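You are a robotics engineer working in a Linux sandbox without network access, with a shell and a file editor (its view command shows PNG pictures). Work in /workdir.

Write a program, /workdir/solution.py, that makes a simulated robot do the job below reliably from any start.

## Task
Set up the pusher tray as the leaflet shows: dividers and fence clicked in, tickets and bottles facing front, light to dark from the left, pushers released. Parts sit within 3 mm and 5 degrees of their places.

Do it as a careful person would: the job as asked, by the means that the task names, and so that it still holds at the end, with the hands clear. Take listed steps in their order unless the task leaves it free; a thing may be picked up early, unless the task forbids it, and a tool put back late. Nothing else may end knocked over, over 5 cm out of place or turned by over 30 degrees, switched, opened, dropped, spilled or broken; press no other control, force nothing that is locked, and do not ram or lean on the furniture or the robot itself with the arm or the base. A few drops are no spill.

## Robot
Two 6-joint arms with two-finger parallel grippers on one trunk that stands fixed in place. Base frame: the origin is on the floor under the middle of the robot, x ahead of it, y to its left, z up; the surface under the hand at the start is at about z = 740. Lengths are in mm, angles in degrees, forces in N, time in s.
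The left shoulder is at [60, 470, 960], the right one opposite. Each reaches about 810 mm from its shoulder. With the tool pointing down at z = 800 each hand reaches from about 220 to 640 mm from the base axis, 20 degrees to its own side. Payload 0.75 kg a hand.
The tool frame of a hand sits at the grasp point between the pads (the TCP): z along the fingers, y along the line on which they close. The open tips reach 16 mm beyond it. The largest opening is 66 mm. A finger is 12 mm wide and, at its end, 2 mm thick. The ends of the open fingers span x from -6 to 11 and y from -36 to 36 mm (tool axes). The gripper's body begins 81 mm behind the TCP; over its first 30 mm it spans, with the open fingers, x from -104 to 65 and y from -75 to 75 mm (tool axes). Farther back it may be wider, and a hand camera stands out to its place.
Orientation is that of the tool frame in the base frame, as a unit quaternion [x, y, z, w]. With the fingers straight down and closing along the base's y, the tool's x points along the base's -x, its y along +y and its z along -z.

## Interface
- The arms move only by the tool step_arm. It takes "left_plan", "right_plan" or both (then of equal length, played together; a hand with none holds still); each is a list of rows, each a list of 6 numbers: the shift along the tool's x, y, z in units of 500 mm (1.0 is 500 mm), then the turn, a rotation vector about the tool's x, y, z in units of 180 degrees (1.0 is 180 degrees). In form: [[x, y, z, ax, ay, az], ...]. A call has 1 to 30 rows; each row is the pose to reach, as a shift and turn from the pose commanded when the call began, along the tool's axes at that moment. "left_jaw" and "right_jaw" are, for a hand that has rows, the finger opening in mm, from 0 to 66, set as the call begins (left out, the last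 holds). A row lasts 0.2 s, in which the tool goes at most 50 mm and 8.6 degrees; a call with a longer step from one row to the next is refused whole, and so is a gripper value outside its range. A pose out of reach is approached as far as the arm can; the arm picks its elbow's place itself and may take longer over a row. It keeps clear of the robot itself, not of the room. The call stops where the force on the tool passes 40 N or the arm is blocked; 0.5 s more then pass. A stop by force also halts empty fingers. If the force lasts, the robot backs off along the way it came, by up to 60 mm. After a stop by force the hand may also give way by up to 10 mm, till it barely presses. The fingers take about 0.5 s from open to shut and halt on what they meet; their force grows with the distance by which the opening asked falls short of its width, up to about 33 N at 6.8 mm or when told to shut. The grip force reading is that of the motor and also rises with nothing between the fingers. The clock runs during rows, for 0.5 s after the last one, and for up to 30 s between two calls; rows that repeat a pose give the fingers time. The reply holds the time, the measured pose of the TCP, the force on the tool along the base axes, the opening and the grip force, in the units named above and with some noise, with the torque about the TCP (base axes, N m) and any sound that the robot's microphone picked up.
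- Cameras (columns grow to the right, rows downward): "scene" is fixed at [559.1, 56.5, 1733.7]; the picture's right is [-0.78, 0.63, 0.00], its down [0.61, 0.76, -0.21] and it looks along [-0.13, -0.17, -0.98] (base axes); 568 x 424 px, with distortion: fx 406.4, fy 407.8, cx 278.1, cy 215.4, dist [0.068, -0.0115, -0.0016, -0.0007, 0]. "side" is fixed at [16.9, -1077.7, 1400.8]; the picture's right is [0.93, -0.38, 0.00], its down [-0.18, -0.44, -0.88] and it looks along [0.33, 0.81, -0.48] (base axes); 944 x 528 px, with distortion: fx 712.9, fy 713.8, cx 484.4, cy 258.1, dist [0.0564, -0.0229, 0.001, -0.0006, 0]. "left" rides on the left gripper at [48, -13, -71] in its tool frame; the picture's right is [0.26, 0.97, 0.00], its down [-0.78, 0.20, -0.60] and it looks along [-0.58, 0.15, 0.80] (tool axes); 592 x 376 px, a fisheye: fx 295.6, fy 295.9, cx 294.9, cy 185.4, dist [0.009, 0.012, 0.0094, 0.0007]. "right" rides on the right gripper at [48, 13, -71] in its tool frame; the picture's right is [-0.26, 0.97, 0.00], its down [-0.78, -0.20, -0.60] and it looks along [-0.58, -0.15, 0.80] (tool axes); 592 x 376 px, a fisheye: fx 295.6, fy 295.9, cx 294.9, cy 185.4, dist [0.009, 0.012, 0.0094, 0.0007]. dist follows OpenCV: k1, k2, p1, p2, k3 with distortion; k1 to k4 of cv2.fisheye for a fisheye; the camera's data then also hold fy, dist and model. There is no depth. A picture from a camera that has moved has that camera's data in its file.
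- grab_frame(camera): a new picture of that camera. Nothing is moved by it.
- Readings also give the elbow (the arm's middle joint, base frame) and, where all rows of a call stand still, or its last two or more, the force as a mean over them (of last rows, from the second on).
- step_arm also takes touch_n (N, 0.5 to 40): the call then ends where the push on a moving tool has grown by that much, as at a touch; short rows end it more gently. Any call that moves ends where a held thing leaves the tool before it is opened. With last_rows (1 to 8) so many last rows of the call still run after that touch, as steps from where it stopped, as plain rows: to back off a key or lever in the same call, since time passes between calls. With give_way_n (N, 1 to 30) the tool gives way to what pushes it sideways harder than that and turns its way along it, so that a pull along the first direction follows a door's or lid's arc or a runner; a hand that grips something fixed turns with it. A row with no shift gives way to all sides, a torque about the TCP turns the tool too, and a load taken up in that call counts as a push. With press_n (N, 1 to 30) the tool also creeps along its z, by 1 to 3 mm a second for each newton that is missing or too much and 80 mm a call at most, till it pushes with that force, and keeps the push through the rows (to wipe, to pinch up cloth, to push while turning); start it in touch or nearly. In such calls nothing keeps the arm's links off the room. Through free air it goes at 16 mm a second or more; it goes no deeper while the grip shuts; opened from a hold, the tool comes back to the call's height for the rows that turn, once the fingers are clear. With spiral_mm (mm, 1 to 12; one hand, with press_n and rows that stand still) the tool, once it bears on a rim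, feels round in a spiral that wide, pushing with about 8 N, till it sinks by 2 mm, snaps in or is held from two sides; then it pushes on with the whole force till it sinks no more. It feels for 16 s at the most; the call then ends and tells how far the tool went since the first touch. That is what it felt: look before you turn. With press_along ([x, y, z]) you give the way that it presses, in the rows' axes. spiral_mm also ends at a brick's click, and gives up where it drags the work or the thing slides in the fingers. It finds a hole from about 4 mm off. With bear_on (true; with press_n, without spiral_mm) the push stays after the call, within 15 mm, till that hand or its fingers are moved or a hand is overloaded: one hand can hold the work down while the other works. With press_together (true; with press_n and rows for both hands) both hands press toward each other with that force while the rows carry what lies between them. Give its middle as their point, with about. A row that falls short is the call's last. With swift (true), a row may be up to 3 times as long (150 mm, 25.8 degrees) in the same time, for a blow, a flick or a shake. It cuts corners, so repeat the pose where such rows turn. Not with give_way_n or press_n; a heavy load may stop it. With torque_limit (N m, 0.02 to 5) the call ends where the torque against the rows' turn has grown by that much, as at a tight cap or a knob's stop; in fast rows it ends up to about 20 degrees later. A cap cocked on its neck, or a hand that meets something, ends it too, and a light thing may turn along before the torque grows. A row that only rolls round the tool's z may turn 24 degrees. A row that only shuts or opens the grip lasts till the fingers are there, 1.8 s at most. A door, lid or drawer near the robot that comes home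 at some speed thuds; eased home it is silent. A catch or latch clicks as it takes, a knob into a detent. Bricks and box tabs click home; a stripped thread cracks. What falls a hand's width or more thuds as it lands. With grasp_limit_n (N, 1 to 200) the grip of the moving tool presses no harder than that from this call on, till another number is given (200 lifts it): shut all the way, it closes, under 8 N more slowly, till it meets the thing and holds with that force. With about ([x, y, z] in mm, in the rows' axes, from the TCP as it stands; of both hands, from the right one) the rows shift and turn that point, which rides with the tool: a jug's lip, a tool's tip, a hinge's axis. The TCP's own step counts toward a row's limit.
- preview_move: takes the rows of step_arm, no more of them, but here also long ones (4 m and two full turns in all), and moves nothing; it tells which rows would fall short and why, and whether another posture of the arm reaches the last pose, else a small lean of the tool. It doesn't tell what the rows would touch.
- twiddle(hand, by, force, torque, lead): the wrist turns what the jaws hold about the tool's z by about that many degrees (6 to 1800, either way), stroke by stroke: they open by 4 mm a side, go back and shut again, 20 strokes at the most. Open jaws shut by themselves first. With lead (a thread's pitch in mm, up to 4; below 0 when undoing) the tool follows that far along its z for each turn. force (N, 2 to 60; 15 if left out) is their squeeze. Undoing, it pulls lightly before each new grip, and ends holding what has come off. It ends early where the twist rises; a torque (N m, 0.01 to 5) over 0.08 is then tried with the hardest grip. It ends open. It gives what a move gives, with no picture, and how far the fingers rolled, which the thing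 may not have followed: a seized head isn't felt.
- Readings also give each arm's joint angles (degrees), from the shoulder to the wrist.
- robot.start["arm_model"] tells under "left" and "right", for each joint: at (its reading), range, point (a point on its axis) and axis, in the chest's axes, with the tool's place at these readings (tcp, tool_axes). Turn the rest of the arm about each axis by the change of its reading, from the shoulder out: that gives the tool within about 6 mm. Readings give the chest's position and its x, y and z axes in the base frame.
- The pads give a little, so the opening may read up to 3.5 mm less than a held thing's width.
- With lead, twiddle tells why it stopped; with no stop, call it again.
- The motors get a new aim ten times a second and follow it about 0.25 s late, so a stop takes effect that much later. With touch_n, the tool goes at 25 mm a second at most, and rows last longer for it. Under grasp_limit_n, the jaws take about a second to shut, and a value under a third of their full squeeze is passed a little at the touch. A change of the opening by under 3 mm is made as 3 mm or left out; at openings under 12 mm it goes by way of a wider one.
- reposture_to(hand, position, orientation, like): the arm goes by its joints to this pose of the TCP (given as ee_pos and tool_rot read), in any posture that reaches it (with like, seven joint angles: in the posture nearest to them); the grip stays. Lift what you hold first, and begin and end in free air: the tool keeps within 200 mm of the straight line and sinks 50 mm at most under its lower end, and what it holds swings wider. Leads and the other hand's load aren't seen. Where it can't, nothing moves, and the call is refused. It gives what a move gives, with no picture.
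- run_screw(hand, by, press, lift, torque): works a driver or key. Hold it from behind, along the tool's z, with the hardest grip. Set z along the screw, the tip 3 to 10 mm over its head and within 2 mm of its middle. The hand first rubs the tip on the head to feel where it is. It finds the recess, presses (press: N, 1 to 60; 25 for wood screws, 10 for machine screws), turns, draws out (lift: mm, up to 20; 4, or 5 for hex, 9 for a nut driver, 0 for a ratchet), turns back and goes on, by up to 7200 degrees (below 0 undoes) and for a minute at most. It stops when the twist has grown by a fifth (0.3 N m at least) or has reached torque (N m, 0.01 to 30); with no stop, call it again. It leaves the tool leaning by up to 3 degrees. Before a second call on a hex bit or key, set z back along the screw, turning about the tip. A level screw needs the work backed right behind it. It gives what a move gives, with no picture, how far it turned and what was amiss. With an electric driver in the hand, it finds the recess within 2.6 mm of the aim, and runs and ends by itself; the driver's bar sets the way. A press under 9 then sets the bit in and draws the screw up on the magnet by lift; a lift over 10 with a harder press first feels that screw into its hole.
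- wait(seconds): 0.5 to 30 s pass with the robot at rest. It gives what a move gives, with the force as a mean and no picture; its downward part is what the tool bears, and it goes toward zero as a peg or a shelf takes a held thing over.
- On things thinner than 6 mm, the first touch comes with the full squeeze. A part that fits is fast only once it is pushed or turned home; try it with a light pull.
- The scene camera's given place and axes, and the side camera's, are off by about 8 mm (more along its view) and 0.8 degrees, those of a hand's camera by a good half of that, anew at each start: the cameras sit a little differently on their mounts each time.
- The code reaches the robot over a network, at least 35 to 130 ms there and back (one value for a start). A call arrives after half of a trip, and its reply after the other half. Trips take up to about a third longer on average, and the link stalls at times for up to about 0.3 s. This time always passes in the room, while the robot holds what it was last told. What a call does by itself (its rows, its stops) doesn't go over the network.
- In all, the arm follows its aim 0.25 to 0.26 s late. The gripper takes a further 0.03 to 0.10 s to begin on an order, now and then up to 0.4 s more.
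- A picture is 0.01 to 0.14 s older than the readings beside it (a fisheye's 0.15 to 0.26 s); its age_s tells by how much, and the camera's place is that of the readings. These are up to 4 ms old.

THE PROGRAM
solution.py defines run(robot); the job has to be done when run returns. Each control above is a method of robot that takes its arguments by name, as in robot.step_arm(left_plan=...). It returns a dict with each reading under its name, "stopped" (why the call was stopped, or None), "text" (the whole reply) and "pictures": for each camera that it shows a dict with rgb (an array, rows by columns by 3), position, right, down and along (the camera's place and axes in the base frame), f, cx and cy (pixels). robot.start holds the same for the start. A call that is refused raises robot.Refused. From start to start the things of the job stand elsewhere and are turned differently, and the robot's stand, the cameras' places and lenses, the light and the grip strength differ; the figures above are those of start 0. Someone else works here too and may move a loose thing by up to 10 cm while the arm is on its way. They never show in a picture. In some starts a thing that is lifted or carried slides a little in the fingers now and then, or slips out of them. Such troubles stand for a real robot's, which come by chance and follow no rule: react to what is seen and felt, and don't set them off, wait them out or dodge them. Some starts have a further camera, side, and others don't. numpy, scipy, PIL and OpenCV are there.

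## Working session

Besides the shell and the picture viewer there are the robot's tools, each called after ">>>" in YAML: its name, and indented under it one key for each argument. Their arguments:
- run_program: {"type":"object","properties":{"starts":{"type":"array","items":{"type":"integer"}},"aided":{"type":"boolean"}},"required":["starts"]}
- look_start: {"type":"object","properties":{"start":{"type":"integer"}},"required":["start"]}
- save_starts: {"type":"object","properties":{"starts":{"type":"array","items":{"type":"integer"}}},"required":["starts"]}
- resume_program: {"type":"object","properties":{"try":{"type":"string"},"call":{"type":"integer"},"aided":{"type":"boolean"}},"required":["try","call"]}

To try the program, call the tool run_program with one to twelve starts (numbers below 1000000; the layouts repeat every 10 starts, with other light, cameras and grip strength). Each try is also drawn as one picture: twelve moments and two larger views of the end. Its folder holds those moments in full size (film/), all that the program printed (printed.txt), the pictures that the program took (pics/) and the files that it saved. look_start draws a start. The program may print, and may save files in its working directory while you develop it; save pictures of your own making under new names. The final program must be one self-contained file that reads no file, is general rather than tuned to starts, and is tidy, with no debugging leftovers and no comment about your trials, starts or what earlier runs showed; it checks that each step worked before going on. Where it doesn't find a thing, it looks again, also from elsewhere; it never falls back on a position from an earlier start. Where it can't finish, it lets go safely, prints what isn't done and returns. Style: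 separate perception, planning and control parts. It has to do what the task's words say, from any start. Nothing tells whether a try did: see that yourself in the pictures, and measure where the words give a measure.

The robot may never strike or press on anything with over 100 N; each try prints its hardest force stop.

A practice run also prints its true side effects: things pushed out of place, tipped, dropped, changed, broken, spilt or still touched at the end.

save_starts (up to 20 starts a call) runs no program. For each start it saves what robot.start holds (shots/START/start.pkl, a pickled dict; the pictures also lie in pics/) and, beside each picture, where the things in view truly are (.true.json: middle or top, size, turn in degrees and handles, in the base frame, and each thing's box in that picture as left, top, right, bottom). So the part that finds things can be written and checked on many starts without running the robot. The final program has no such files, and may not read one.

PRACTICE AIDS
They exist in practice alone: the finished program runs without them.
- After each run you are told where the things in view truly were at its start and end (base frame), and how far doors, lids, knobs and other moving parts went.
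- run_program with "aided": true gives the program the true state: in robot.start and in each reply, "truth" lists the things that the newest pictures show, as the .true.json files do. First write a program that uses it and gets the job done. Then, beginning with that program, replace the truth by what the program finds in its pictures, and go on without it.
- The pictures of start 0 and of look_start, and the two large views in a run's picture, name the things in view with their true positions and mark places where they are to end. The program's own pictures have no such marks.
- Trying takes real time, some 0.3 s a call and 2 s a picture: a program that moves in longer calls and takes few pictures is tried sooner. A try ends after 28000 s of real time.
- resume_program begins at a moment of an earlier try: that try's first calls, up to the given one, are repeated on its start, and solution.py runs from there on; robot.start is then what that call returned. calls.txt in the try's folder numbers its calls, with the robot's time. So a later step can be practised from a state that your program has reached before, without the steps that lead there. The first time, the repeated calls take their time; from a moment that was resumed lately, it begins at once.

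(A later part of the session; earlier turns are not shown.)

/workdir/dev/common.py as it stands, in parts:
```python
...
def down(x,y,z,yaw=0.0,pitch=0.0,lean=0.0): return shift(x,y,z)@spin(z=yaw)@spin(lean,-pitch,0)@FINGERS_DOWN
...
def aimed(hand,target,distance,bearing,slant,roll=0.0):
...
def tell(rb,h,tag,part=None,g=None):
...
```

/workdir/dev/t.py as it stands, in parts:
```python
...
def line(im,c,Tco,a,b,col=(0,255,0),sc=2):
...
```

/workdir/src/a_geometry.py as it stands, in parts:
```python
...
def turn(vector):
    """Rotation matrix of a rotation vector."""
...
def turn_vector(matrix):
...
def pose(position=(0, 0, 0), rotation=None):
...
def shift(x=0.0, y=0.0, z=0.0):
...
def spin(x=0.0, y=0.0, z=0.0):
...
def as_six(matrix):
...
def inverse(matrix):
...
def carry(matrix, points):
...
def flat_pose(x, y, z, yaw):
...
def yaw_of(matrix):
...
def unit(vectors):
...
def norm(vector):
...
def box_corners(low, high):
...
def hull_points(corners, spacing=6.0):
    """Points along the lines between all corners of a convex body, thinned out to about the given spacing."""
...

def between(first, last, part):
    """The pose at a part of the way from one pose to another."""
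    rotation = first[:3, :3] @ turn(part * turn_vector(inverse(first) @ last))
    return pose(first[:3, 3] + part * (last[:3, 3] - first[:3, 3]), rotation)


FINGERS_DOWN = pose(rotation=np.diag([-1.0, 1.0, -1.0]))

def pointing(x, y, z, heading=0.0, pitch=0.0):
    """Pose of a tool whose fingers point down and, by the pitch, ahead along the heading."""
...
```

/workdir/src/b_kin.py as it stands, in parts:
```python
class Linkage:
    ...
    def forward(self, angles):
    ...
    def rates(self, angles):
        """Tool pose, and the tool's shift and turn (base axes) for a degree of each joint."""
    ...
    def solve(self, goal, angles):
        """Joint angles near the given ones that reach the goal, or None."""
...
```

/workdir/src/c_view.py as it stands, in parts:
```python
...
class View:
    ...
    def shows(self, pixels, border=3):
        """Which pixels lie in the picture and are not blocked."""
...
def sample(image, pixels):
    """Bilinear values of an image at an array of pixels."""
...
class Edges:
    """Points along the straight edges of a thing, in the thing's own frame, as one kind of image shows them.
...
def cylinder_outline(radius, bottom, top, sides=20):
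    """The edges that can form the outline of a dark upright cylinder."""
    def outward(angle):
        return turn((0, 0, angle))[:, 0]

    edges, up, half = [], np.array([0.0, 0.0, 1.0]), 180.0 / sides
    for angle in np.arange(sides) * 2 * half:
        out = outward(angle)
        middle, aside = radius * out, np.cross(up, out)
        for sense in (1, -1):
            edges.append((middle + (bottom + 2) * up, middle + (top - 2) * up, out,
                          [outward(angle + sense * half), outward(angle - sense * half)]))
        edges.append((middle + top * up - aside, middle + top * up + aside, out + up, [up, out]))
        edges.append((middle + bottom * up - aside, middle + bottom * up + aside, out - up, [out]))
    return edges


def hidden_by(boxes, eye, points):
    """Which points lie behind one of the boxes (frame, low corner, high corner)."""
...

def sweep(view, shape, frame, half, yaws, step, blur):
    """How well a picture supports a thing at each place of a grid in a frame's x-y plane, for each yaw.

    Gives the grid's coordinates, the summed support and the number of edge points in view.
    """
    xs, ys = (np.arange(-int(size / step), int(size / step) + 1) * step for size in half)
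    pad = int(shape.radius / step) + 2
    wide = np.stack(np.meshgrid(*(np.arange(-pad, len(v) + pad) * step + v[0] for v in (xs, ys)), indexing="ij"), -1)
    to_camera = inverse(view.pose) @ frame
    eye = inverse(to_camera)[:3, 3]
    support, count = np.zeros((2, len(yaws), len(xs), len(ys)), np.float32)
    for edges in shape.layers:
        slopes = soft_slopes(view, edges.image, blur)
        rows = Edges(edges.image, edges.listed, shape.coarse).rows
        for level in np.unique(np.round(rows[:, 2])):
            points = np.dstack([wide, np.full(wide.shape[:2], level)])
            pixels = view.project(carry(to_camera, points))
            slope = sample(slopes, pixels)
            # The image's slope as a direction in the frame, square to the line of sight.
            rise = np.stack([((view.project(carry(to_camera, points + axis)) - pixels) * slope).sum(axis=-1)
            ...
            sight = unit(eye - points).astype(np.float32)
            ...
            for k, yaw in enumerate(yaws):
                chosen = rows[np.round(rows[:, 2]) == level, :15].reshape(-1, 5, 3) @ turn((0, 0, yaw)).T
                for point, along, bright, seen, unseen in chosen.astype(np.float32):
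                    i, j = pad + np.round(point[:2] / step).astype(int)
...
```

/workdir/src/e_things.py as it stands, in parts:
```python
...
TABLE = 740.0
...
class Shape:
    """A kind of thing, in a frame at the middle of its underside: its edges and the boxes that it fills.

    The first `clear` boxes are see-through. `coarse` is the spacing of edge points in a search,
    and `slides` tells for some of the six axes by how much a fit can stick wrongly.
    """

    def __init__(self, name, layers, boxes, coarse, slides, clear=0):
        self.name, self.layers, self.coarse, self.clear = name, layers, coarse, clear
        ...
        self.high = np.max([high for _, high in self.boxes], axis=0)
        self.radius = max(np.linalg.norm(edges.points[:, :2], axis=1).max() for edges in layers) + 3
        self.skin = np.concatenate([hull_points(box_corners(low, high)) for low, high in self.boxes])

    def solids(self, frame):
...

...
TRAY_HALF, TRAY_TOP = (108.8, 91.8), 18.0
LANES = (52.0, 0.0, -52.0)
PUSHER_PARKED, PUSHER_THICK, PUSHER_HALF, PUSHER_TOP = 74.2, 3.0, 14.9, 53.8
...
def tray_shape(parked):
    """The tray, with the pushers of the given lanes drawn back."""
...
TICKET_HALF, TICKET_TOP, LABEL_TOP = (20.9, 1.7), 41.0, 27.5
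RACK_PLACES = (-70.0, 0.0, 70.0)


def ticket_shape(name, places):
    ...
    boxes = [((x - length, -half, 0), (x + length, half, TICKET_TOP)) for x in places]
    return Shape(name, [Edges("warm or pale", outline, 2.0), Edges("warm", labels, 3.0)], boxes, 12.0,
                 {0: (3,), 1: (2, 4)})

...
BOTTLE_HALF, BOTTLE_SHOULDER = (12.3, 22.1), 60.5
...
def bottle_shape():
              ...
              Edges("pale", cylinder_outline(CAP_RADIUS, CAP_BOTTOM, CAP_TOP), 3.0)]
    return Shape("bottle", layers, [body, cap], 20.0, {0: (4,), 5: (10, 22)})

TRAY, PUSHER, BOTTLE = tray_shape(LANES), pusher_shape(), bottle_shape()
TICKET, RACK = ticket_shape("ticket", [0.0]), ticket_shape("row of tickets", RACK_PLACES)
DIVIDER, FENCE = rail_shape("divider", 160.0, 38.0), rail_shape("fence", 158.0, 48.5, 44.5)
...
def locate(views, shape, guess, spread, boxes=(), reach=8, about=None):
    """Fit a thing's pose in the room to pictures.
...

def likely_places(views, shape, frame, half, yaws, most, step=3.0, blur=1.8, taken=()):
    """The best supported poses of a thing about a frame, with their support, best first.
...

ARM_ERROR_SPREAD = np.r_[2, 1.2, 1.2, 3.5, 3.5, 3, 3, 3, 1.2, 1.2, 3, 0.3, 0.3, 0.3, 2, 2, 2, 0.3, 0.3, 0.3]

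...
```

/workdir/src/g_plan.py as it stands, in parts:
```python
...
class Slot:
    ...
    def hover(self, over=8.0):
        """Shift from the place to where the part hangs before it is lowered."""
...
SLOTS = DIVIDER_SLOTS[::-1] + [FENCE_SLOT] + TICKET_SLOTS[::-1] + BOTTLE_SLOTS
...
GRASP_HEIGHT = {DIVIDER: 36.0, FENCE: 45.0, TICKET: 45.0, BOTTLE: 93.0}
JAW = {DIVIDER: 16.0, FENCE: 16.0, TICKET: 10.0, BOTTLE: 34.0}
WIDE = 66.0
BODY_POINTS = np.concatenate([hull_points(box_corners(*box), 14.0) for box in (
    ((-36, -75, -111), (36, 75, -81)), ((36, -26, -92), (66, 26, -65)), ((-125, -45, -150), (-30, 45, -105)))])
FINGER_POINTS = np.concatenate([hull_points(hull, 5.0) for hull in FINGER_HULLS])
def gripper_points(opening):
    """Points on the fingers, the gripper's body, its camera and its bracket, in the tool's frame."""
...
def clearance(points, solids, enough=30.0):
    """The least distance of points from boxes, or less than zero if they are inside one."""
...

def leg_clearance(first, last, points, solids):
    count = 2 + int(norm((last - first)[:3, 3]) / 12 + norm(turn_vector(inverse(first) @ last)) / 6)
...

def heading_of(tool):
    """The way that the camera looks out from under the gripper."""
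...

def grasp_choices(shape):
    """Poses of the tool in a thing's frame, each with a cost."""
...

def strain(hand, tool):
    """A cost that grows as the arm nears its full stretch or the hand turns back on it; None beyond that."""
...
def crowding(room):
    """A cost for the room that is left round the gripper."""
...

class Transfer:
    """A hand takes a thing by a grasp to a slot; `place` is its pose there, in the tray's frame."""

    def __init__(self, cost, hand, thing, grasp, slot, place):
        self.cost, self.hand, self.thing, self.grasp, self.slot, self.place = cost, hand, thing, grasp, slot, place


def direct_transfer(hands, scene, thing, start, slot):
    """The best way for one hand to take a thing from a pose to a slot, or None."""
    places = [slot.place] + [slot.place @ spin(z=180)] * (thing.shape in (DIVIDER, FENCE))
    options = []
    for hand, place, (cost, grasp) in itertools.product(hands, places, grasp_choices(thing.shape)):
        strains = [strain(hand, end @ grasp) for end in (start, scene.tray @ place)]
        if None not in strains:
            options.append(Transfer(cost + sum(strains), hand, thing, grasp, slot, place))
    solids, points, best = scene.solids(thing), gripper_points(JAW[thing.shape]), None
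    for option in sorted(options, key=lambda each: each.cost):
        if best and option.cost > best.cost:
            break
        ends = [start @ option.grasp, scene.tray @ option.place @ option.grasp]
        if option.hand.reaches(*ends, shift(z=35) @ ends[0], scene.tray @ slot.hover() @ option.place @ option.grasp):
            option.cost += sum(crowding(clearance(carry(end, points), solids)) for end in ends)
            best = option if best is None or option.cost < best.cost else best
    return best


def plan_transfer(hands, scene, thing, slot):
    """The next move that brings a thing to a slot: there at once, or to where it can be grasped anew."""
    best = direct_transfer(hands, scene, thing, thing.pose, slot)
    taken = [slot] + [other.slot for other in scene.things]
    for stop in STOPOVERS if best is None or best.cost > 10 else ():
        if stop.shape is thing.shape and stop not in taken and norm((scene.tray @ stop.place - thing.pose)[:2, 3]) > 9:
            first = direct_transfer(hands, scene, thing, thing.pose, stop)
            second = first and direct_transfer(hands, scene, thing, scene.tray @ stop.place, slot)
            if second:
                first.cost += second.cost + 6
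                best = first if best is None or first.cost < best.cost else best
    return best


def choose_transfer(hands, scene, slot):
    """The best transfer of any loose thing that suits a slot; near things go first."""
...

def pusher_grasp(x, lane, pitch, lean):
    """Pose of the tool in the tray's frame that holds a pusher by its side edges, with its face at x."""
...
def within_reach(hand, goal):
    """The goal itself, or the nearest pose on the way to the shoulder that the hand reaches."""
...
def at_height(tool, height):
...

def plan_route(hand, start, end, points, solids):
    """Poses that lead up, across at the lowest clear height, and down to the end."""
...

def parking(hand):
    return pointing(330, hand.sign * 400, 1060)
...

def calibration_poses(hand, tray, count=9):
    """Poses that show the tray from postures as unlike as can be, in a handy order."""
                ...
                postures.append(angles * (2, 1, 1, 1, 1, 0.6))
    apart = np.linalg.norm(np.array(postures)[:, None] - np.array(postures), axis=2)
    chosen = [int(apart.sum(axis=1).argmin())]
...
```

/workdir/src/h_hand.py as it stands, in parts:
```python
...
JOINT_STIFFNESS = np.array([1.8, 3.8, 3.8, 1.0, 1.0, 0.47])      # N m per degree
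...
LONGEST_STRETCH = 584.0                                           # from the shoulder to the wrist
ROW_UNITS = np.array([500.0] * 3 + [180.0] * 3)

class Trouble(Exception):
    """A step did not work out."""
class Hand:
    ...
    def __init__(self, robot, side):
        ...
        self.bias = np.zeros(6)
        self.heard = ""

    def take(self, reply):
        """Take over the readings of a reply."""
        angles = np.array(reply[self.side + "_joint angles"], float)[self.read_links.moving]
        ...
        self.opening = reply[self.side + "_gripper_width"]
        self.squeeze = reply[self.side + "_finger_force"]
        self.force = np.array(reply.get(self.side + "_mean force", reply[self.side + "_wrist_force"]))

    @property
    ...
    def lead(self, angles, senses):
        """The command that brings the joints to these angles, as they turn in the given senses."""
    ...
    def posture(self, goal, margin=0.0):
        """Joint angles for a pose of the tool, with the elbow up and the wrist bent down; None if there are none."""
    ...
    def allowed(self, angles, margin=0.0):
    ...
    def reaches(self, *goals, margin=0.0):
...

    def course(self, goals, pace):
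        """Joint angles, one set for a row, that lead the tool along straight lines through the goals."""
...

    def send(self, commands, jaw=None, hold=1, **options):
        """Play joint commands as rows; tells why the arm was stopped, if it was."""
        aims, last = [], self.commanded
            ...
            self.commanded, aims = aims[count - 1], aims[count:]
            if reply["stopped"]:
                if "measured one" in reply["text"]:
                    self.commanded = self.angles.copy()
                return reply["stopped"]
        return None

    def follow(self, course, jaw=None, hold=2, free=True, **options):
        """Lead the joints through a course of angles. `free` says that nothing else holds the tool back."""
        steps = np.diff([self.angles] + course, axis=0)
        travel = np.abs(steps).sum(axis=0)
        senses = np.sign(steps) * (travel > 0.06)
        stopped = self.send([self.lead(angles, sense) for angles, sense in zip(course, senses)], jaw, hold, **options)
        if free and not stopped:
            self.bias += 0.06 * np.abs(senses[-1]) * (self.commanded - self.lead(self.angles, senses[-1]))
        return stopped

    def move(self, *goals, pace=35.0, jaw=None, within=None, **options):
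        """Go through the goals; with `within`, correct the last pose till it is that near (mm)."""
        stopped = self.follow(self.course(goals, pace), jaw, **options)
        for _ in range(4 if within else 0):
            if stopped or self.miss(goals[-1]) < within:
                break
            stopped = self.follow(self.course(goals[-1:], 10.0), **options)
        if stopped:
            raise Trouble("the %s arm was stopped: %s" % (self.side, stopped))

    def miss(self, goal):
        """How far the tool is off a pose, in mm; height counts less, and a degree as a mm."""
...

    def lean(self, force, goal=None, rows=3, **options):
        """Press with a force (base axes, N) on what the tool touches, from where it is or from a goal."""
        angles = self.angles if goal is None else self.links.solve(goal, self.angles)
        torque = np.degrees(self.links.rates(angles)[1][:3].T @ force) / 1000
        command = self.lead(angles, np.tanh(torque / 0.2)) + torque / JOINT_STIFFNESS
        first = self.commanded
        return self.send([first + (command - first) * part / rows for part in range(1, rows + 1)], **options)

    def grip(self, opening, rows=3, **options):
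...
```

```bash
cd /workdir && cp -r src src_013 && python3 - <<'E'
import re
def sub(f,a,b,c=1):
    s=open(f).read();assert s.count(a)>=1,(f,a);open(f,'w').write(s.replace(a,b) if c==0 else s.replace(a,b,c))
f='src/c_view.py'
sub(f,'''        edges.append((middle + top * up - aside, middle + top * up + aside, out + up, [up, out]))
''','''        for faces in ([up, out], [out, up]):
            edges.append((middle + top * up - aside, middle + top * up + aside, out + up, faces))
''')
sub(f,'''def sweep(view, shape, frame, half, yaws, step, blur):
    """How well a picture supports a thing at each place of a grid in a frame's x-y plane, for each yaw.

    Gives the grid's coordinates, the summed support and the number of edge points in view.
    """
    xs, ys = (np.arange(-int(size / step), int(size / step) + 1) * step for size in half)
    pad = int(shape.radius / step) + 2
''','''def sweep(view, shape, rest, frame, half, yaws, step, blur):
    """How well a picture supports a thing at each place of a grid in a frame's x-y plane, for each yaw.

    `rest` is its pose over such a place. Gives the grid's coordinates, the summed support and the
    number of edge points in view.
    """
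    xs, ys = (np.arange(-int(size / step), int(size / step) + 1) * step for size in half)
    pad = int(np.linalg.norm(carry(rest, shape.skin)[:, :2], axis=1).max() / step) + 3
''')
sub(f,'''        rows = Edges(edges.image, edges.listed, shape.coarse).rows
        for level in np.unique(np.round(rows[:, 2])):
''','''        rows = Edges(edges.image, edges.listed, shape.coarse).rows.reshape(-1, 5, 3) @ rest[:3, :3].T
        rows[:, 0] += rest[:3, 3]
        levels = np.round(rows[:, 0, 2])
        for level in np.unique(levels):
''')
sub(f,'''                chosen = rows[np.round(rows[:, 2]) == level, :15].reshape(-1, 5, 3) @ turn((0, 0, yaw)).T
''','''                chosen = rows[levels == level] @ turn((0, 0, yaw)).T
''')
f='src/e_things.py'
sub(f,'''    and `slides` tells for some of the six axes by how much a fit can stick wrongly.
    """

    def __init__(self, name, layers, boxes, coarse, slides, clear=0):''','''    `slides` tells for some of the six axes by how much a fit can stick wrongly, and `falls` holds
    the turns that lay the thing on a side.
    """

    def __init__(self, name, layers, boxes, coarse, slides, clear=0, falls=()):''')
sub(f,'''        self.radius = max(np.linalg.norm(edges.points[:, :2], axis=1).max() for edges in layers) + 3
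        self.skin = np.concatenate([hull_points(box_corners(low, high)) for low, high in self.boxes])
''','''        self.middle = (self.low + self.high) / 2
        self.skin = np.concatenate([hull_points(box_corners(low, high)) for low, high in self.boxes])
        self.rests = [np.eye(4)] + [self.resting(fall) for fall in falls]

    def resting(self, place):
        """The pose, turned like the given one, in which the thing rests with its middle over the origin."""
        return shift(*-carry(place, self.middle)[:2], -carry(place, self.skin)[:, 2].min()) @ place
''')
sub(f,'''boxes, 12.0,
                 {0: (3,), 1: (2, 4)})''','''boxes, 12.0,
                 {0: (3,), 1: (2, 4), 4: (16,)})''')
sub(f,'''    return Shape("bottle", layers, [body, cap], 20.0, {0: (4,), 5: (10, 22)})''','''    return Shape("bottle", layers, [body, cap], 20.0, {0: (4,), 5: (10, 22)},
                 falls=[spin(y=90), spin(y=90) @ spin(z=90)])''')
sub(f,'''RACK_PLACES = (-70.0, 0.0, 70.0)
''','''RACK_PLACES, RACK_FLOOR = (-70.0, 0.0, 70.0), 5.0
RACK_BOX = np.array([-101.0, -20.0, -RACK_FLOOR]), np.array([101.0, 20.0, 12.0])
''')
s=open(f).read()
a=s.index('def likely_places');b=s.index('ARM_ERROR_SPREAD =')
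s=s[:a]+'''def likely_places(views, shape, frame, half, yaws, most, step=3.0, blur=1.8, taken=(), rest=None):
    """The best supported poses of a thing about a frame, with their support, best first.

    Its middle keeps clear of the boxes that are `taken`.
    """
    rest = shape.rests[0] if rest is None else rest
    sweeps = [sweep(view, shape, rest, frame, half, yaws, step, blur) for view in views]
    xs, ys = sweeps[0][:2]
    support, count = (sum(each[i] for each in sweeps) for i in (2, 3))
    score = support / (count + 0.3 * count.max() / len(views) + 1)
    best, turned = score.max(axis=0), score.argmax(axis=0)
    grid = carry(frame, np.stack(np.meshgrid(xs, ys, [10], indexing="ij"), -1)[:, :, 0])

    def strike_out(boxes):
        for place, low, high in boxes:
            local = carry(inverse(place), grid)
            best[((local > low - 9) & (local < high + 9)).all(axis=-1)] = -1

    strike_out(taken)
    places = []
    for _ in range(most):
        i, j = np.unravel_index(best.argmax(), best.shape)
        places.append((frame @ flat_pose(xs[i], ys[j], 0, yaws[turned[i, j]]) @ rest, float(best[i, j])))
        strike_out([(places[-1][0], shape.low, shape.high)])
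    return places


'''+s[b:]
open(f,'w').write(s)
E
cat > src/f_scene.py <<'E'


# ======================================================================================
# Perception: what is known of the table
# ======================================================================================

SHADES = ("ivory", "tan", "cocoa")
COUNTS = {FENCE: 1, BOTTLE: 9, DIVIDER: 4, RACK: 1}
# For a search: the height of a kind over the table, the step between its yaws, and the least support.
SEARCHES = {FENCE: (0.0, 3, 0.3), BOTTLE: (0.0, 12, 0.26), DIVIDER: (0.0, 3, 0.22), RACK: (RACK_FLOOR, 3, 0.24),
            TICKET: (RACK_FLOOR, 10, 0.26)}
COLOUR_SPOTS = {BOTTLE: [(x, y, BOTTLE_SHOULDER) for x in (-6, 0, 6) for y in (-17, 17)],
                TICKET: [(x, y, z) for x in (-12, -4, 4, 12) for y, z in ((0, 41), (-1.7, 35), (1.7, 35))]}
TABLE_SOLID = (shift(z=TABLE), np.array([-2000.0, -2000.0, -100.0]), np.array([2000.0, 2000.0, 0.0]))
GONE = 0.22     # with a smaller share of its edges found, a thing is not there


class Label:
    """A white label, which a ticket has on its front and a bottle on its back.

    `spots` holds points on the label and plain points beside it, `normal` is that of their face,
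    and `test` tells from the colours of both whether they show a label.
    """

    def __init__(self, spots, normal, test):
        self.spots, self.normal, self.test = np.array(spots, float), np.array(normal, float), test

    def squareness(self, place, eye):
        return unit(carry(inverse(place), eye) - self.spots.mean(axis=(0, 1))) @ self.normal


def warmth(colours):
    red, _, blue = colours.mean(axis=0)
    return (red - blue) / (red + blue + 10)


LABELS = {
    TICKET: Label([[(x, -1.7, z) for x in np.linspace(-14, 14, 7) for z in heights]
                   for heights in ((18, 20, 22.5, 25), (31.5, 33, 35, 37))], (0, -1, 0),
                  lambda label, plain: warmth(plain) - warmth(label) > 0.07),
    BOTTLE: Label([[(12.3, y, z) for y in widths for z in np.linspace(11, 21, 7)]
                   for widths in ((-9, -3, 3, 9), (-19, -17.5, 17.5, 19))], (1, 0, 0),
                  lambda label, plain: np.abs(label - plain.mean(axis=0)).mean() > 0.12 * (plain.mean() + 10))}


def upright(place, height):
    return flat_pose(place[0, 3], place[1, 3], height, yaw_of(place))


def tilt_of(place):
    return np.degrees(np.arccos(np.clip(place[2, 2], -1, 1)))


class Thing:
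    """A part to be put in.

    `slot` is set once it is in its place. A `lost` one is only known to have been at its pose,
    and one that is not `sure` has to be looked at for its front and its shade.
    """

    def __init__(self, shape, place):
        self.shape, self.pose = shape, place
        self.shade = self.colour = self.slot = None
        self.lost, self.sure = False, shape not in LABELS

    def __str__(self):
        return self.shape.name if self.shade is None else self.shade + " " + self.shape.name

    middle = property(lambda self: carry(self.pose, self.shape.middle))
    stands = property(lambda self: tilt_of(self.pose) < 30)

    def lose(self):
        self.lost, self.slot, self.sure = True, None, self.shape not in LABELS


class Scene:
    """The tray and the parts, as last seen. `spots` are places on the table where parts have stood."""

    def __init__(self, tray):
        self.tray, self.things, self.racks, self.spots = tray, [], [], []
        self.parked, self.tray_shape = list(LANES), TRAY

    def known(self, without=None):
        return [thing for thing in self.things if not thing.lost and thing is not without]

    def loose(self, shape=None):
        return [thing for thing in self.known() if thing.slot is None and shape in (None, thing.shape)]

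    def lost(self):
        return [thing for thing in self.things if thing.lost]

    def solids(self, without=None):
        """All boxes that a hand or its load must not meet, but for those of a thing or of a lane's pusher."""
        tray = tray_shape([lane for lane in self.parked if lane != without]) if without in LANES else self.tray_shape
        return [TABLE_SOLID] + tray.solids(self.tray) + [(rack, *RACK_BOX) for rack in self.racks] + [
            box for thing in self.known(without) for box in thing.shape.solids(thing.pose)]

    def screens(self, without=None):
        """All boxes that can hide something."""
        return self.tray_shape.screens(self.tray)[:-1] + [
            box for thing in self.known(without) for box in thing.shape.screens(thing.pose)]

    def in_tray(self, thing):
        return (np.abs(carry(inverse(self.tray), thing.middle)[:2]) < TRAY_HALF).all()

    # ---------------------------------------------------------------- measuring

    def measure(self, views, thing, spread, reach=8, guess=None):
        """Fit a thing's pose; the spread of a lying thing is taken along and about the room's axes."""
        guess = thing.pose if guess is None else guess
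        about = None if tilt_of(guess) < 30 else pose(carry(guess, thing.shape.middle))
        return locate(views, thing.shape, guess, spread, self.screens(thing), reach, about)

    def measure_tray(self, views, without=None, guess=None, spread=(1.8, 1.8, 1.2, 0.4, 0.4, 0.5)):
        boxes = [box for thing in self.known(without) for box in thing.shape.screens(thing.pose)]
        return locate(views, self.tray_shape, self.tray if guess is None else guess, spread, boxes)

    def is_gone(self, views, thing):
        """Whether the pictures show the place of a thing well, and not the thing."""
        fit = self.measure(views, thing, (3, 3, 1.5, 0.5, 0.5, 3), 5)
        return fit.looked_for > (22 if thing.shape is TICKET else 55) and fit.share < GONE

    def pusher_share(self, views, lane):
        """How well the pictures show a lane's pusher drawn back."""
        boxes = [box for thing in self.known() for box in thing.shape.screens(thing.pose)]
        place = self.measure_tray(views).pose @ shift(PUSHER_PARKED, lane, TRAY_TOP)
        return locate(views, PUSHER, place, (1.5, 0.7, 0.7, 0.2, 0.2, 0.2), boxes, 3).share

    def colours(self, view, thing, place, spots):
        """The colours at those spots of a thing that a picture shows."""
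        pixels = view.pixels(spots, place)
        hidden = hidden_by(self.screens(thing) + thing.shape.screens(place), view.pose[:3, 3], carry(place, spots))
        return sample(view.smooth, pixels)[view.shows(pixels) & ~hidden]

    def read(self, views, thing):
        """The red of a thing's plain colour with its blue as a share of that, and whether it is known the
        right way round; None for what the pictures don't tell."""
        label, values, votes = LABELS[thing.shape], [], []
        for view in views:
            fit = self.measure([view], thing, (2, 2, 1, 0.3, 0.3, 1), 3)
            if fit.share > 0.3:
                values += list(self.colours(view, thing, fit.pose, COLOUR_SPOTS[thing.shape]))
                for flipped, place in enumerate((fit.pose, fit.pose @ spin(z=180))):
                    squareness = label.squareness(place, view.pose[:3, 3])
                    colours = [self.colours(view, thing, place, spots) for spots in label.spots]
                    if squareness > 0.35 and min(map(len, colours)) >= 18:
                        votes.append(squareness ** 2 * (1 if label.test(*colours) != flipped else -1))
        colour = np.median([(red, blue / (red + 1)) for red, _, blue in values], axis=0) if values else None
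        return colour, sum(votes) > 0 if votes else None

    # ---------------------------------------------------------------- taking stock

    def search(self, views, shape, centre, half, most):
        """Poses at which things of a kind stand that are not known yet, with their support."""
        height, step, least = SEARCHES[shape]
        places = likely_places(views, shape, shift(*centre, TABLE + height), half, np.arange(-180, 0, step),
                               most, taken=self.solids()[1:])
        return [(upright(locate(views, shape, place, (5, 5, 1, 0.5, 0.5, 4), reach=5).pose, TABLE + height), support)
                for place, support in places if support > least]

    def take_stock(self, sweeps):
        """Find all parts in sets of pictures, each with the middle and half size of what it shows; tells what lacks."""
        self.things, self.racks, lacking = [], [], []
        for shape, count in COUNTS.items():
            found = [each for views, centre, half in sweeps for each in self.search(views, shape, centre, half, count)]
            kept = []
            for place, _ in sorted(found, key=lambda each: -each[1]):
                if len(kept) < count and all(norm((place - other)[:2, 3]) > 20 for other in kept):
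                    kept.append(place)
            lacking += [shape.name] * (count - len(kept))
            if shape is RACK:
                self.racks, shape, kept = kept, TICKET, [place @ shift(x) for place in kept for x in RACK_PLACES]
            self.things += [Thing(shape, place @ spin(z=180 * (shape is BOTTLE and place[0, 0] < 0))) for place in kept]
        views = [view for each, _, _ in sweeps for view in each]
        for thing in self.things:
            spread = (3, 3, 1, 0.5, 0.5, 8 if thing.shape is BOTTLE else 1.5)
            thing.pose = upright(self.measure(views, thing, spread, 5).pose, thing.pose[2, 3])
        self.spots = [thing.pose[:2, 3] for thing in self.things]
        return lacking

    def sort_shades(self, views):
        """Name the shades: the palest third is ivory, and the brighter half of the rest is tan."""
        for shape in LABELS:
            things = self.loose(shape)
            for thing in things:
                thing.colour, as_known = self.read(views, thing)
                thing.sure = bool(as_known)
            if any(thing.colour is None for thing in things):
                return False
            third = len(things) // 3
            things.sort(key=lambda thing: -thing.colour[0] * thing.colour[1] ** 2)
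            things[third:] = sorted(things[third:], key=lambda thing: -thing.colour[0])
            for rank, thing in enumerate(things):
                thing.shade = SHADES[rank // third]
        return True

    def identify(self, views, thing):
        """Make sure of a thing's front, and of which of the doubtful things it is."""
        colour, as_known = self.read(views, thing)
        if as_known is not None:
            thing.pose, thing.sure = thing.pose @ spin(z=0 if as_known else 180), True
        return colour

    # ---------------------------------------------------------------- after a mishap

    def review_tray(self, views):
        """Follow the tray, with what is in it, if it has been moved."""
        fit = self.measure_tray(views)
        if fit.looked_for > 250 and fit.share < 0.45:
            guess = likely_places(views, self.tray_shape, self.tray, (130, 130), np.arange(-45, 46, 3), 1, 4.0, 3.0)
            place = upright(locate(views, self.tray_shape, guess[0][0], (6, 6, 1, 0.3, 0.3, 3), reach=12).pose, TABLE)
        else:
            place = upright(fit.pose, TABLE)
        if np.abs(as_six(inverse(self.tray) @ place)).max() > 2.5:
            carried = [(thing, thing.pose) for thing in self.known() if self.in_tray(thing)]
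            before, self.tray = self.tray, place
            for thing, was in carried:
                thing.pose = place @ inverse(before) @ was
            if self.measure_tray(views).share < max(0.45, fit.share - 0.1):
                self.tray = before
                for thing, was in carried:
                    thing.pose = was

    def review(self, views):
        """Note as lost what the pictures should show and don't. Rails that have clicked in are fast."""
        self.review_tray(views)
        for thing in self.known():
            if (thing.slot is None or thing.shape in LABELS) and self.is_gone(views, thing):
                thing.lose()

    def find_again(self, views, thing, centre, half):
        """Look for a lost thing, standing or lying, on the table and on the tray."""
        shape, (height, step, _) = thing.shape, SEARCHES[thing.shape]
        areas = [(shift(*centre, TABLE), half)]
        if norm(self.tray[:2, 3] - centre) < 140 + norm(half):
            areas += [(self.tray @ shift(z=floor), TRAY_HALF) for floor in (TRAY_TOP, 50.0)]
        fits = []
        for (frame, size), rest in itertools.product(areas, shape.rests):
            standing = rest is shape.rests[0]
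            yaws = np.arange(-180, 0 if standing and shape is not TICKET else 180, step)
            for place, support in likely_places(views, shape, frame @ shift(z=height * standing), size, yaws, 2, 4.0,
                                                2.2, self.solids()[1:], rest):
                if support > 0.1:
                    fits.append(self.measure(views, thing, (5, 5, 4, 5, 5, 6), 12, place))
        best = max(fits, key=lambda fit: fit.found / (fit.looked_for + 40), default=None)
        if best and best.found > 0.45 * (best.looked_for + 40):
            thing.pose, thing.lost = best.pose, False
E
```

```text
(no output)
```

```bash
cd /workdir && python3 - <<'E'
def sub(f,a,b,c=1):
    s=open(f).read();assert s.count(a)>=1,(f,a);open(f,'w').write(s.replace(a,b) if c==0 else s.replace(a,b,c))
def cut(f,a,b,new):
    s=open(f).read();i=s.index(a);j=s.index(b,i) if b else len(s);open(f,'w').write(s[:i]+new+s[j:])
f='src/f_scene.py'
cut(f,'    `slot` is set once it is in its place. A `lost`','    def __str__','''    `slot` is set once it is in its place. A `lost` one is only known to have been at its pose. It is
    `faced` once its front is known, and `mixed` while it may have been taken for another of its kind.
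    """

    def __init__(self, shape, place):
        self.shape, self.pose = shape, place
        self.shade = self.colour = self.slot = None
        self.lost, self.faced, self.mixed = False, shape not in LABELS, False

''')
sub(f,'''        self.lost, self.slot, self.sure = True, None, self.shape not in LABELS
''','''        self.lost, self.slot = True, None
        self.faced, self.mixed = self.shape not in LABELS, self.shape in LABELS
''')
sub(f,'thing.sure = bool(as_known)','thing.faced = bool(as_known)')
cut(f,'    def identify(','    def review(self','''    def identify(self, views, thing):
        """Make sure of a thing's front, and of which of the mixed things it is."""
        colour, as_known = self.read(views, thing)
        if as_known is False:
            thing.pose = thing.pose @ spin(z=180)
        if thing.mixed and colour is not None:
            twin = min((other for other in self.things if other.mixed and other.shape is thing.shape),
                       key=lambda other: norm(np.log(other.colour / colour) * (1, 2)))
            thing.shade, thing.colour, twin.shade, twin.colour = twin.shade, twin.colour, thing.shade, thing.colour
        thing.faced, thing.mixed = True, False

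    # ---------------------------------------------------------------- after a mishap

    def move_tray(self, place):
        for thing in filter(self.in_tray, self.known()):
            thing.pose = place @ inverse(self.tray) @ thing.pose
        self.tray = place

    def review_tray(self, views):
        """Follow the tray, with what is in it, if it has been moved."""
        fit = self.measure_tray(views)
        if fit.looked_for > 250 and fit.share < 0.45:
            guess = likely_places(views, self.tray_shape, self.tray, (130, 130), np.arange(-45, 46, 3), 1, 4.0, 3.0)
            other = locate(views, self.tray_shape, guess[0][0], (6, 6, 1, 0.3, 0.3, 3), reach=12)
            fit = other if other.share > fit.share + 0.1 else fit
        if fit.share > 0.4 and np.abs(as_six(inverse(self.tray) @ upright(fit.pose, TABLE))).max() > 2.5:
            self.move_tray(upright(fit.pose, TABLE))

''')
sub(f,'''            thing.pose, thing.lost = best.pose, False
''','''            place = upright(best.pose, best.pose[2, 3]) if tilt_of(best.pose) < 5 else best.pose
            thing.pose = max(place, place @ spin(z=180), key=lambda each: each[:3, 0] @ thing.pose[:3, 0])
            thing.lost = False
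''')

f='src/g_plan.py'
cut(f,'def leg_clearance','def heading_of','''def leg_clearance(hand, first, last, points, solids):
    """The clearance of points in the tool's frame on a hand's straight way between two poses."""
    start, end = (hand.posture(tool, -25.0) for tool in (first, last))
    if start is None or end is None:
        return -np.inf
    count = 2 + int(norm((last - first)[:3, 3]) / 12 + np.abs(end - start).max() / 6)
    return clearance(np.concatenate([carry(tool, points) for _, tool in hand.way(start, end, count)] +
                                    [carry(first, points)]), solids)


''')
cut(f,'def grasp_choices','def strain','''class Grasp:
    """A pose of the tool in a thing's frame, with a cost and the opening that leaves the thing free."""

    def __init__(self, cost, tool, jaw, on_cap=False):
        self.cost, self.tool, self.jaw, self.on_cap = cost, tool, jaw, on_cap

    def squared(self, tool):
        """The grasp that a pose of the tool becomes as the shutting fingers draw the thing into their middle."""
        closing = unit(tool[:3, 1] * (1, 1, 0)) if self.on_cap else self.tool[:3, 1]
        rotation = turn(np.degrees(np.cross(tool[:3, 1], closing))) @ tool[:3, :3]
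        middle = np.zeros(3) if self.on_cap else self.tool[:3, 3]
        return pose(tool[:3, 3] - closing * (closing @ (tool[:3, 3] - middle)), rotation)


def top_grasps(shape):
    """Grasps of a thing that stands."""
    height, jaw = GRASP_HEIGHT[shape], JAW[shape]
    for pitch in range(0, 50, 5):
        cost = (pitch / 30) ** 2
        if shape is BOTTLE:
            for heading in range(-180, 180, 10):
                yield Grasp(cost + (heading / 25) ** 2, pointing(0, 0, height, heading, pitch), jaw, True)
        else:
            for heading in (0, 180):
                for along in (0,) if shape is TICKET else (0, -10, -20, -30, 10, 20):
                    yield Grasp(cost + (along / 12) ** 2, spin(z=heading) @ pointing(along, 0, height, 0, pitch), jaw)


def slanted_grasps(shape):
    """Grasps of a bottle that lies: by its body, or by its cap."""
    back = shift(-2.7, 0, -10)
    for pitch in (-90, -75, -60, -45, -30, 30, 45, 60, 75, 90) if shape is BOTTLE else ():
        cost = ((abs(pitch) - 50) / 25) ** 2
        for heading, half in zip((0, 90, 180, 270), 2 * BOTTLE_HALF[::-1]):
            for height in (48, 36):
                yield Grasp(cost + (48 - height) / 12, pointing(0, 0, height, heading, pitch) @ back, 2 * half + 12)
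        for heading in range(0, 360, 15):
            yield Grasp(cost + 4, pointing(0, 0, 78, heading, pitch) @ back, JAW[BOTTLE], True)


''')
cut(f,'class Transfer:','def plan_transfer','''class Transfer:
    """A hand takes a thing by a grasp to a place in the tray's frame: in a slot, or else on the table."""

    def __init__(self, cost, hand, thing, grasp, slot, place):
        self.cost, self.hand, self.thing, self.grasp, self.slot, self.place = cost, hand, thing, grasp, slot, place


def direct_transfer(hands, scene, thing, start, slot):
    """The best way for one hand to take a standing thing from a pose to a slot, or None."""
    places = [slot.place] + [slot.place @ spin(z=180)] * (thing.shape in (DIVIDER, FENCE))
    options = []
    for hand, place, grasp in itertools.product(hands, places, top_grasps(thing.shape)):
        strains = [strain(hand, end @ grasp.tool) for end in (start, scene.tray @ place)]
        if None not in strains:
            options.append(Transfer(grasp.cost + sum(strains), hand, thing, grasp, slot, place))
    solids, points, best = scene.solids(thing), gripper_points(JAW[thing.shape]), None
    for option in sorted(options, key=lambda each: each.cost):
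        if best and option.cost > best.cost:
            break
        tool = option.grasp.tool
        ends = [start @ tool, scene.tray @ option.place @ tool]
        if option.hand.reaches(*ends, shift(z=35) @ ends[0], scene.tray @ slot.hover() @ option.place @ tool):
            option.cost += sum(crowding(clearance(carry(end, points), solids)) for end in ends)
            best = option if best is None or option.cost < best.cost else best
    return best


def access(hand, place, grasp, solids):
    """The cost of coming down to a thing's grasp, or None if the hand can't. Fingertips may come near the floor."""
    tool = place @ grasp.tool
    cost = strain(hand, tool)
    if cost is None or not hand.reaches(tool, shift(z=40) @ tool):
        return None
    points = carry(tool, gripper_points(grasp.jaw))
    points[:, 2] = np.maximum(points[:, 2], points[:, 2].min() + 6 * (np.linalg.norm(points - tool[:3, 3], axis=1) < 40))
    room = clearance(np.concatenate([points + (0, 0, rise) for rise in (0, 20, 40, 70)]), solids)
    return cost + crowding(room) + (hand.posture(tool)[3] / 60) ** 2 if room > 1 else None


def plan_laying(hands, scene, thing, start, rest):
    """The best way to take a lying thing from a pose to a free spot of the table, where it rests as given."""
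    solids, takes, best = scene.solids(thing), [], None
    for hand, grasp in itertools.product(hands, slanted_grasps(thing.shape)):
        tool = start @ grasp.tool
        if abs(tool[2, 1]) < 0.3 and tool[2, 2] < -0.45:
            cost = access(hand, start, grasp, solids)
            if cost is not None:
                takes.append((grasp.cost + cost + (tool[2, 1] / 0.15) ** 2, hand, grasp))
    spots = [shift(*spot, TABLE) for spot in scene.spots]
    spots = [spot for spot in spots if clearance(carry(spot @ rest, thing.shape.skin), solids[1:]) > 25]
    options = []
    for (cost, hand, grasp), spot, yaw in itertools.product(takes, spots, range(0, 360, 20)):
        place = spot @ spin(z=yaw) @ rest
        ease = strain(hand, place @ grasp.tool)
        if ease is not None:
            way = norm(turn_vector(inverse(start) @ place)) / 90 + norm((spot - scene.tray)[:2, 3]) / 100
            options.append((cost + way + ease, cost + way, hand, grasp, place))
    for least, cost, hand, grasp, place in sorted(options, key=lambda option: option[0]):
        if best and least > best.cost:
            break
        last = access(hand, place, grasp, solids)
        if last is not None and (best is None or cost + last < best.cost):
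            best = Transfer(cost + last, hand, thing, grasp, None, inverse(scene.tray) @ place)
    return best


''')
cut(f,'def choose_transfer','def pusher_grasp','''def open_slots(scene):
    """The empty slots of the leaflet's present step; a lane is filled from the front."""
    empty = [slot for slot in SLOTS if all(thing.slot is not slot for thing in scene.things)]
    step = [slot for slot in empty if slot.shape is empty[0].shape]
    return [slot for i, slot in enumerate(step)
            if slot.shape is not BOTTLE or all(other.shade != slot.shade for other in step[:i])]


def choose_transfer(hands, scene):
    """The next move toward an open slot, and that slot. Near things go first, and those that have fallen last."""
    slots = open_slots(scene)
    for slot in slots:
        goal = scene.tray @ slot.place
        options = [plan_transfer(hands, scene, thing, slot) for thing in scene.loose(slot.shape)
                   if thing.shade == slot.shade and thing.stands]
        if any(options):
            return min(filter(None, options), key=lambda each: each.cost + norm((each.thing.pose - goal)[:2, 3]) / 25), slot
    options = [plan_laying(hands, scene, thing, thing.pose, thing.shape.rests[0])
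               for thing in scene.loose(slots[0].shape) if not thing.stands]
    if not any(options):
        raise Trouble("no hand can bring a part to the place of the " + slots[0].name)
    return min(filter(None, options), key=lambda each: each.cost), None


''')
cut(f,'def plan_route','def parking','''def plan_route(hand, start, end, points, solids, room=14.0):
    """Poses that lead to the end: straight, with that much room, or else up, across and down."""
    if leg_clearance(hand, start, end, points, solids) > room:
        return [end]
    lowest = min(start[2, 3], end[2, 3])
    for height in np.arange(lowest, lowest + 300, 10):
        corners = [within_reach(hand, at_height(tool, height)) if height > tool[2, 3] + 1 else tool
                   for tool in (start, end)]
        if leg_clearance(hand, *corners, points, solids) > 13:
            return [corner for corner in corners if corner is not start and corner is not end] + [end]
    raise Trouble("the %s hand has no clear way" % hand.side)


''')
cut(f,'def calibration_poses','    apart = np','''def aimed(hand, target, bearing, slant, distance, roll=0.0):
    """Pose of the tool whose camera looks at a point from a distance, with the point clear of the fingers."""
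    return pointing(*target, bearing, slant) @ spin(z=roll) @ shift(z=-distance) @ spin(y=20) @ pose(-hand.mount[:3, 3])


def plan_reading(hands, scene, thing):
    """A hand, and a pose from which it sees the front or the back of a thing squarely; None if there is none."""
    label, solids, screens, options = LABELS[thing.shape], scene.solids(), scene.screens(thing), []
    for hand, flip, aside, slant, distance in itertools.product(hands, (0, 180), (0, -30, 30, -55, 55), (30, 40, 50),
                                                                (160, 220)):
        place = thing.pose @ spin(z=flip)
        spots, inward = carry(place, label.spots.reshape(-1, 3)), -place[:3, :3] @ label.normal
        tool = aimed(hand, spots.mean(axis=0), np.degrees(np.arctan2(inward[1], inward[0])) + aside, slant, distance)
        eye, cost = (tool @ hand.mount)[:3, 3], strain(hand, tool)
        if cost is not None and label.squareness(place, eye) > 0.4 and not hidden_by(screens, eye, spots).any():
            options.append((cost + distance / 100 - 5 * label.squareness(place, eye), hand, tool))
    return next(((hand, tool) for _, hand, tool in sorted(options, key=lambda option: option[0])
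                 if hand.reaches(tool, margin=5.0) and clearance(carry(tool, gripper_points(WIDE)), solids) > 18), None)


def overview_poses(hand, target, count):
    """Poses that show a point from postures as unlike as can be, in a handy order."""
    toward = target - hand.links.shoulder
    ahead = np.degrees(np.arctan2(toward[1], toward[0]))
    tools, postures = [], []
    for bearing, slant, distance, roll in itertools.product(range(-40, 41, 20), (8, 25, 42), (230, 290),
                                                            range(-70, 71, 35)):
        tool = aimed(hand, target, ahead + bearing, slant, distance, roll)
        if tool[2, 3] > OVER_ALL and tool[0, 3] < 520 and tool[2, 2] < -0.8 and tool[0, 2] > -0.25:
            angles = hand.posture(tool, 15.0)
            if angles is not None and angles[4] > 30:
                tools.append(tool)
                postures.append(angles * (2, 1, 1, 1, 1, 0.6))
    if not tools:
        return []
''')
sub(f,'WIDE = 66.0\n','WIDE = 66.0\nOVER_ALL = TABLE + 145      # from here up, the tool clears whatever stands on the table\n')

f='src/a_geometry.py'
cut(f,'def between','FINGERS_DOWN','')

f='src/h_hand.py'
cut(f,'    def course(','    def send(','''    def way(self, start, end, count):
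        """Steps between two postures, each as evenly spaced joint angles and a pose on the tool's straight line."""
        first, last = self.links.forward(start)[:3, 3], self.links.forward(end)[:3, 3]
        for part in np.arange(1, count + 1) / count:
            angles = start + part * (end - start)
            yield angles, pose(first + part * (last - first), self.links.forward(angles)[:3, :3])

    def course(self, goals, pace):
        """Joint angles, one set for a row, that lead the tool along straight lines through the goals."""
        course, start = [], self.angles
        for goal in goals:
            end = self.posture(goal, -4.0)
            if end is None:
                raise Trouble("the %s hand cannot reach %s" % (self.side, np.round(goal[:3, 3])))
            count = int(max(1, np.ceil(norm((goal - self.links.forward(start))[:3, 3]) / pace),
                            np.ceil(np.abs(end - start).max() / min(7.0, 1.0 + pace / 4))))
            for midway, tool in self.way(start, end, count):
                angles = self.links.solve(tool, midway)
                course.append(angles if angles is not None and self.allowed(angles, -6.0) else midway)
            start = end
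        return course

''')
sub(f,'"""Play joint commands as rows; tells why the arm was stopped, if it was."""','"""Play joint commands as rows."""')
cut(f,'''            if reply["stopped"]:''','    def miss(','''            if reply["stopped"]:
                if "measured one" in reply["text"]:
                    self.commanded = self.angles.copy()
                raise Trouble("the %s arm was stopped: %s" % (self.side, reply["stopped"]))
            if self.load and self.opening < EMPTY:
                raise Trouble("the %s hand has lost the %s" % (self.side, self.load))

    def follow(self, course, jaw=None, hold=2, free=True, **options):
        """Lead the joints through a course of angles. `free` says that nothing else holds the tool back."""
        steps = np.diff([self.angles] + course, axis=0)
        travel = np.abs(steps).sum(axis=0)
        senses = np.sign(steps) * (travel > 0.06)
        self.send([self.lead(angles, sense) for angles, sense in zip(course, senses)], jaw, hold, **options)
        if free:
            self.bias += 0.06 * np.abs(senses[-1]) * (self.commanded - self.lead(self.angles, senses[-1]))

    def move(self, *goals, pace=35.0, jaw=None, within=None, **options):
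        """Go through the goals; with `within`, correct the last pose till it is that near (mm)."""
        self.follow(self.course(goals, pace), jaw, **options)
        for _ in range(4 if within else 0):
            if self.miss(goals[-1]) > within:
                self.follow(self.course(goals[-1:], 10.0), **options)

''')
sub(f,'        return self.send([first','        self.send([first')
sub(f,'''        self.heard = ""

    def take''','''        self.heard = ""
        self.load = self.grasp = None       # the thing held, and the tool's pose in its frame

    def take''')
sub(f,'ROW_UNITS = ','EMPTY = 0.8                                                       # the opening of shut, empty fingers is less\nROW_UNITS = ')
sub(f,'''        self.squeeze = reply[self.side + "_finger_force"]
        self.force = np.array(reply.get(self.side + "_mean force", reply[self.side + "_wrist_force"]))
''','')
sub(f,'''    def lean(self, force, goal=None, rows=3, **options):
        """Press with a force (base axes, N) on what the tool touches, from where it is or from a goal."""
        angles = self.angles if goal is None else self.links.solve(goal, self.angles)
        torque = np.degrees(self.links.rates(angles)[1][:3].T @ force) / 1000
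        command = self.lead(angles, np.tanh(torque / 0.2)) + torque / JOINT_STIFFNESS
        first = self.commanded
        self.send([first + (command - first) * part / rows for part in range(1, rows + 1)], **options)
''','''    def press(self, force, hold=2):
        """Press down with a force (N) on what the tool touches."""
        torque = np.degrees(self.links.rates(self.angles)[1][:3].T @ (0, 0, -force)) / 1000
        command = self.lead(self.angles, np.tanh(torque / 0.2)) + torque / JOINT_STIFFNESS
        self.send(np.linspace(self.commanded, command, 4)[1:], hold=hold)
''')
E
grep -n "^    def send" -A8 src/h_hand.py | head -5; grep -h "left the tool" runs/013_start4[58]/printed.txt | head -2 | cut -c1-250
```

```text
105:    def send(self, commands, jaw=None, hold=1, **options):
106-        """Play joint commands as rows."""
107-        aims, last = [], self.commanded
108-        for command in commands:
109-            step = as_six(inverse(self.read_links.forward(last)) @ self.read_links.forward(command))
<run_path>.Trouble: the right arm was stopped: stopped in row 6 (right hand): the held thing left the tool; the commanded pose is now the measured one
<run_path>.Trouble: the right arm was stopped: stopped in row 5 (right hand): the held thing left the tool; the commanded pose is now the measured one
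```

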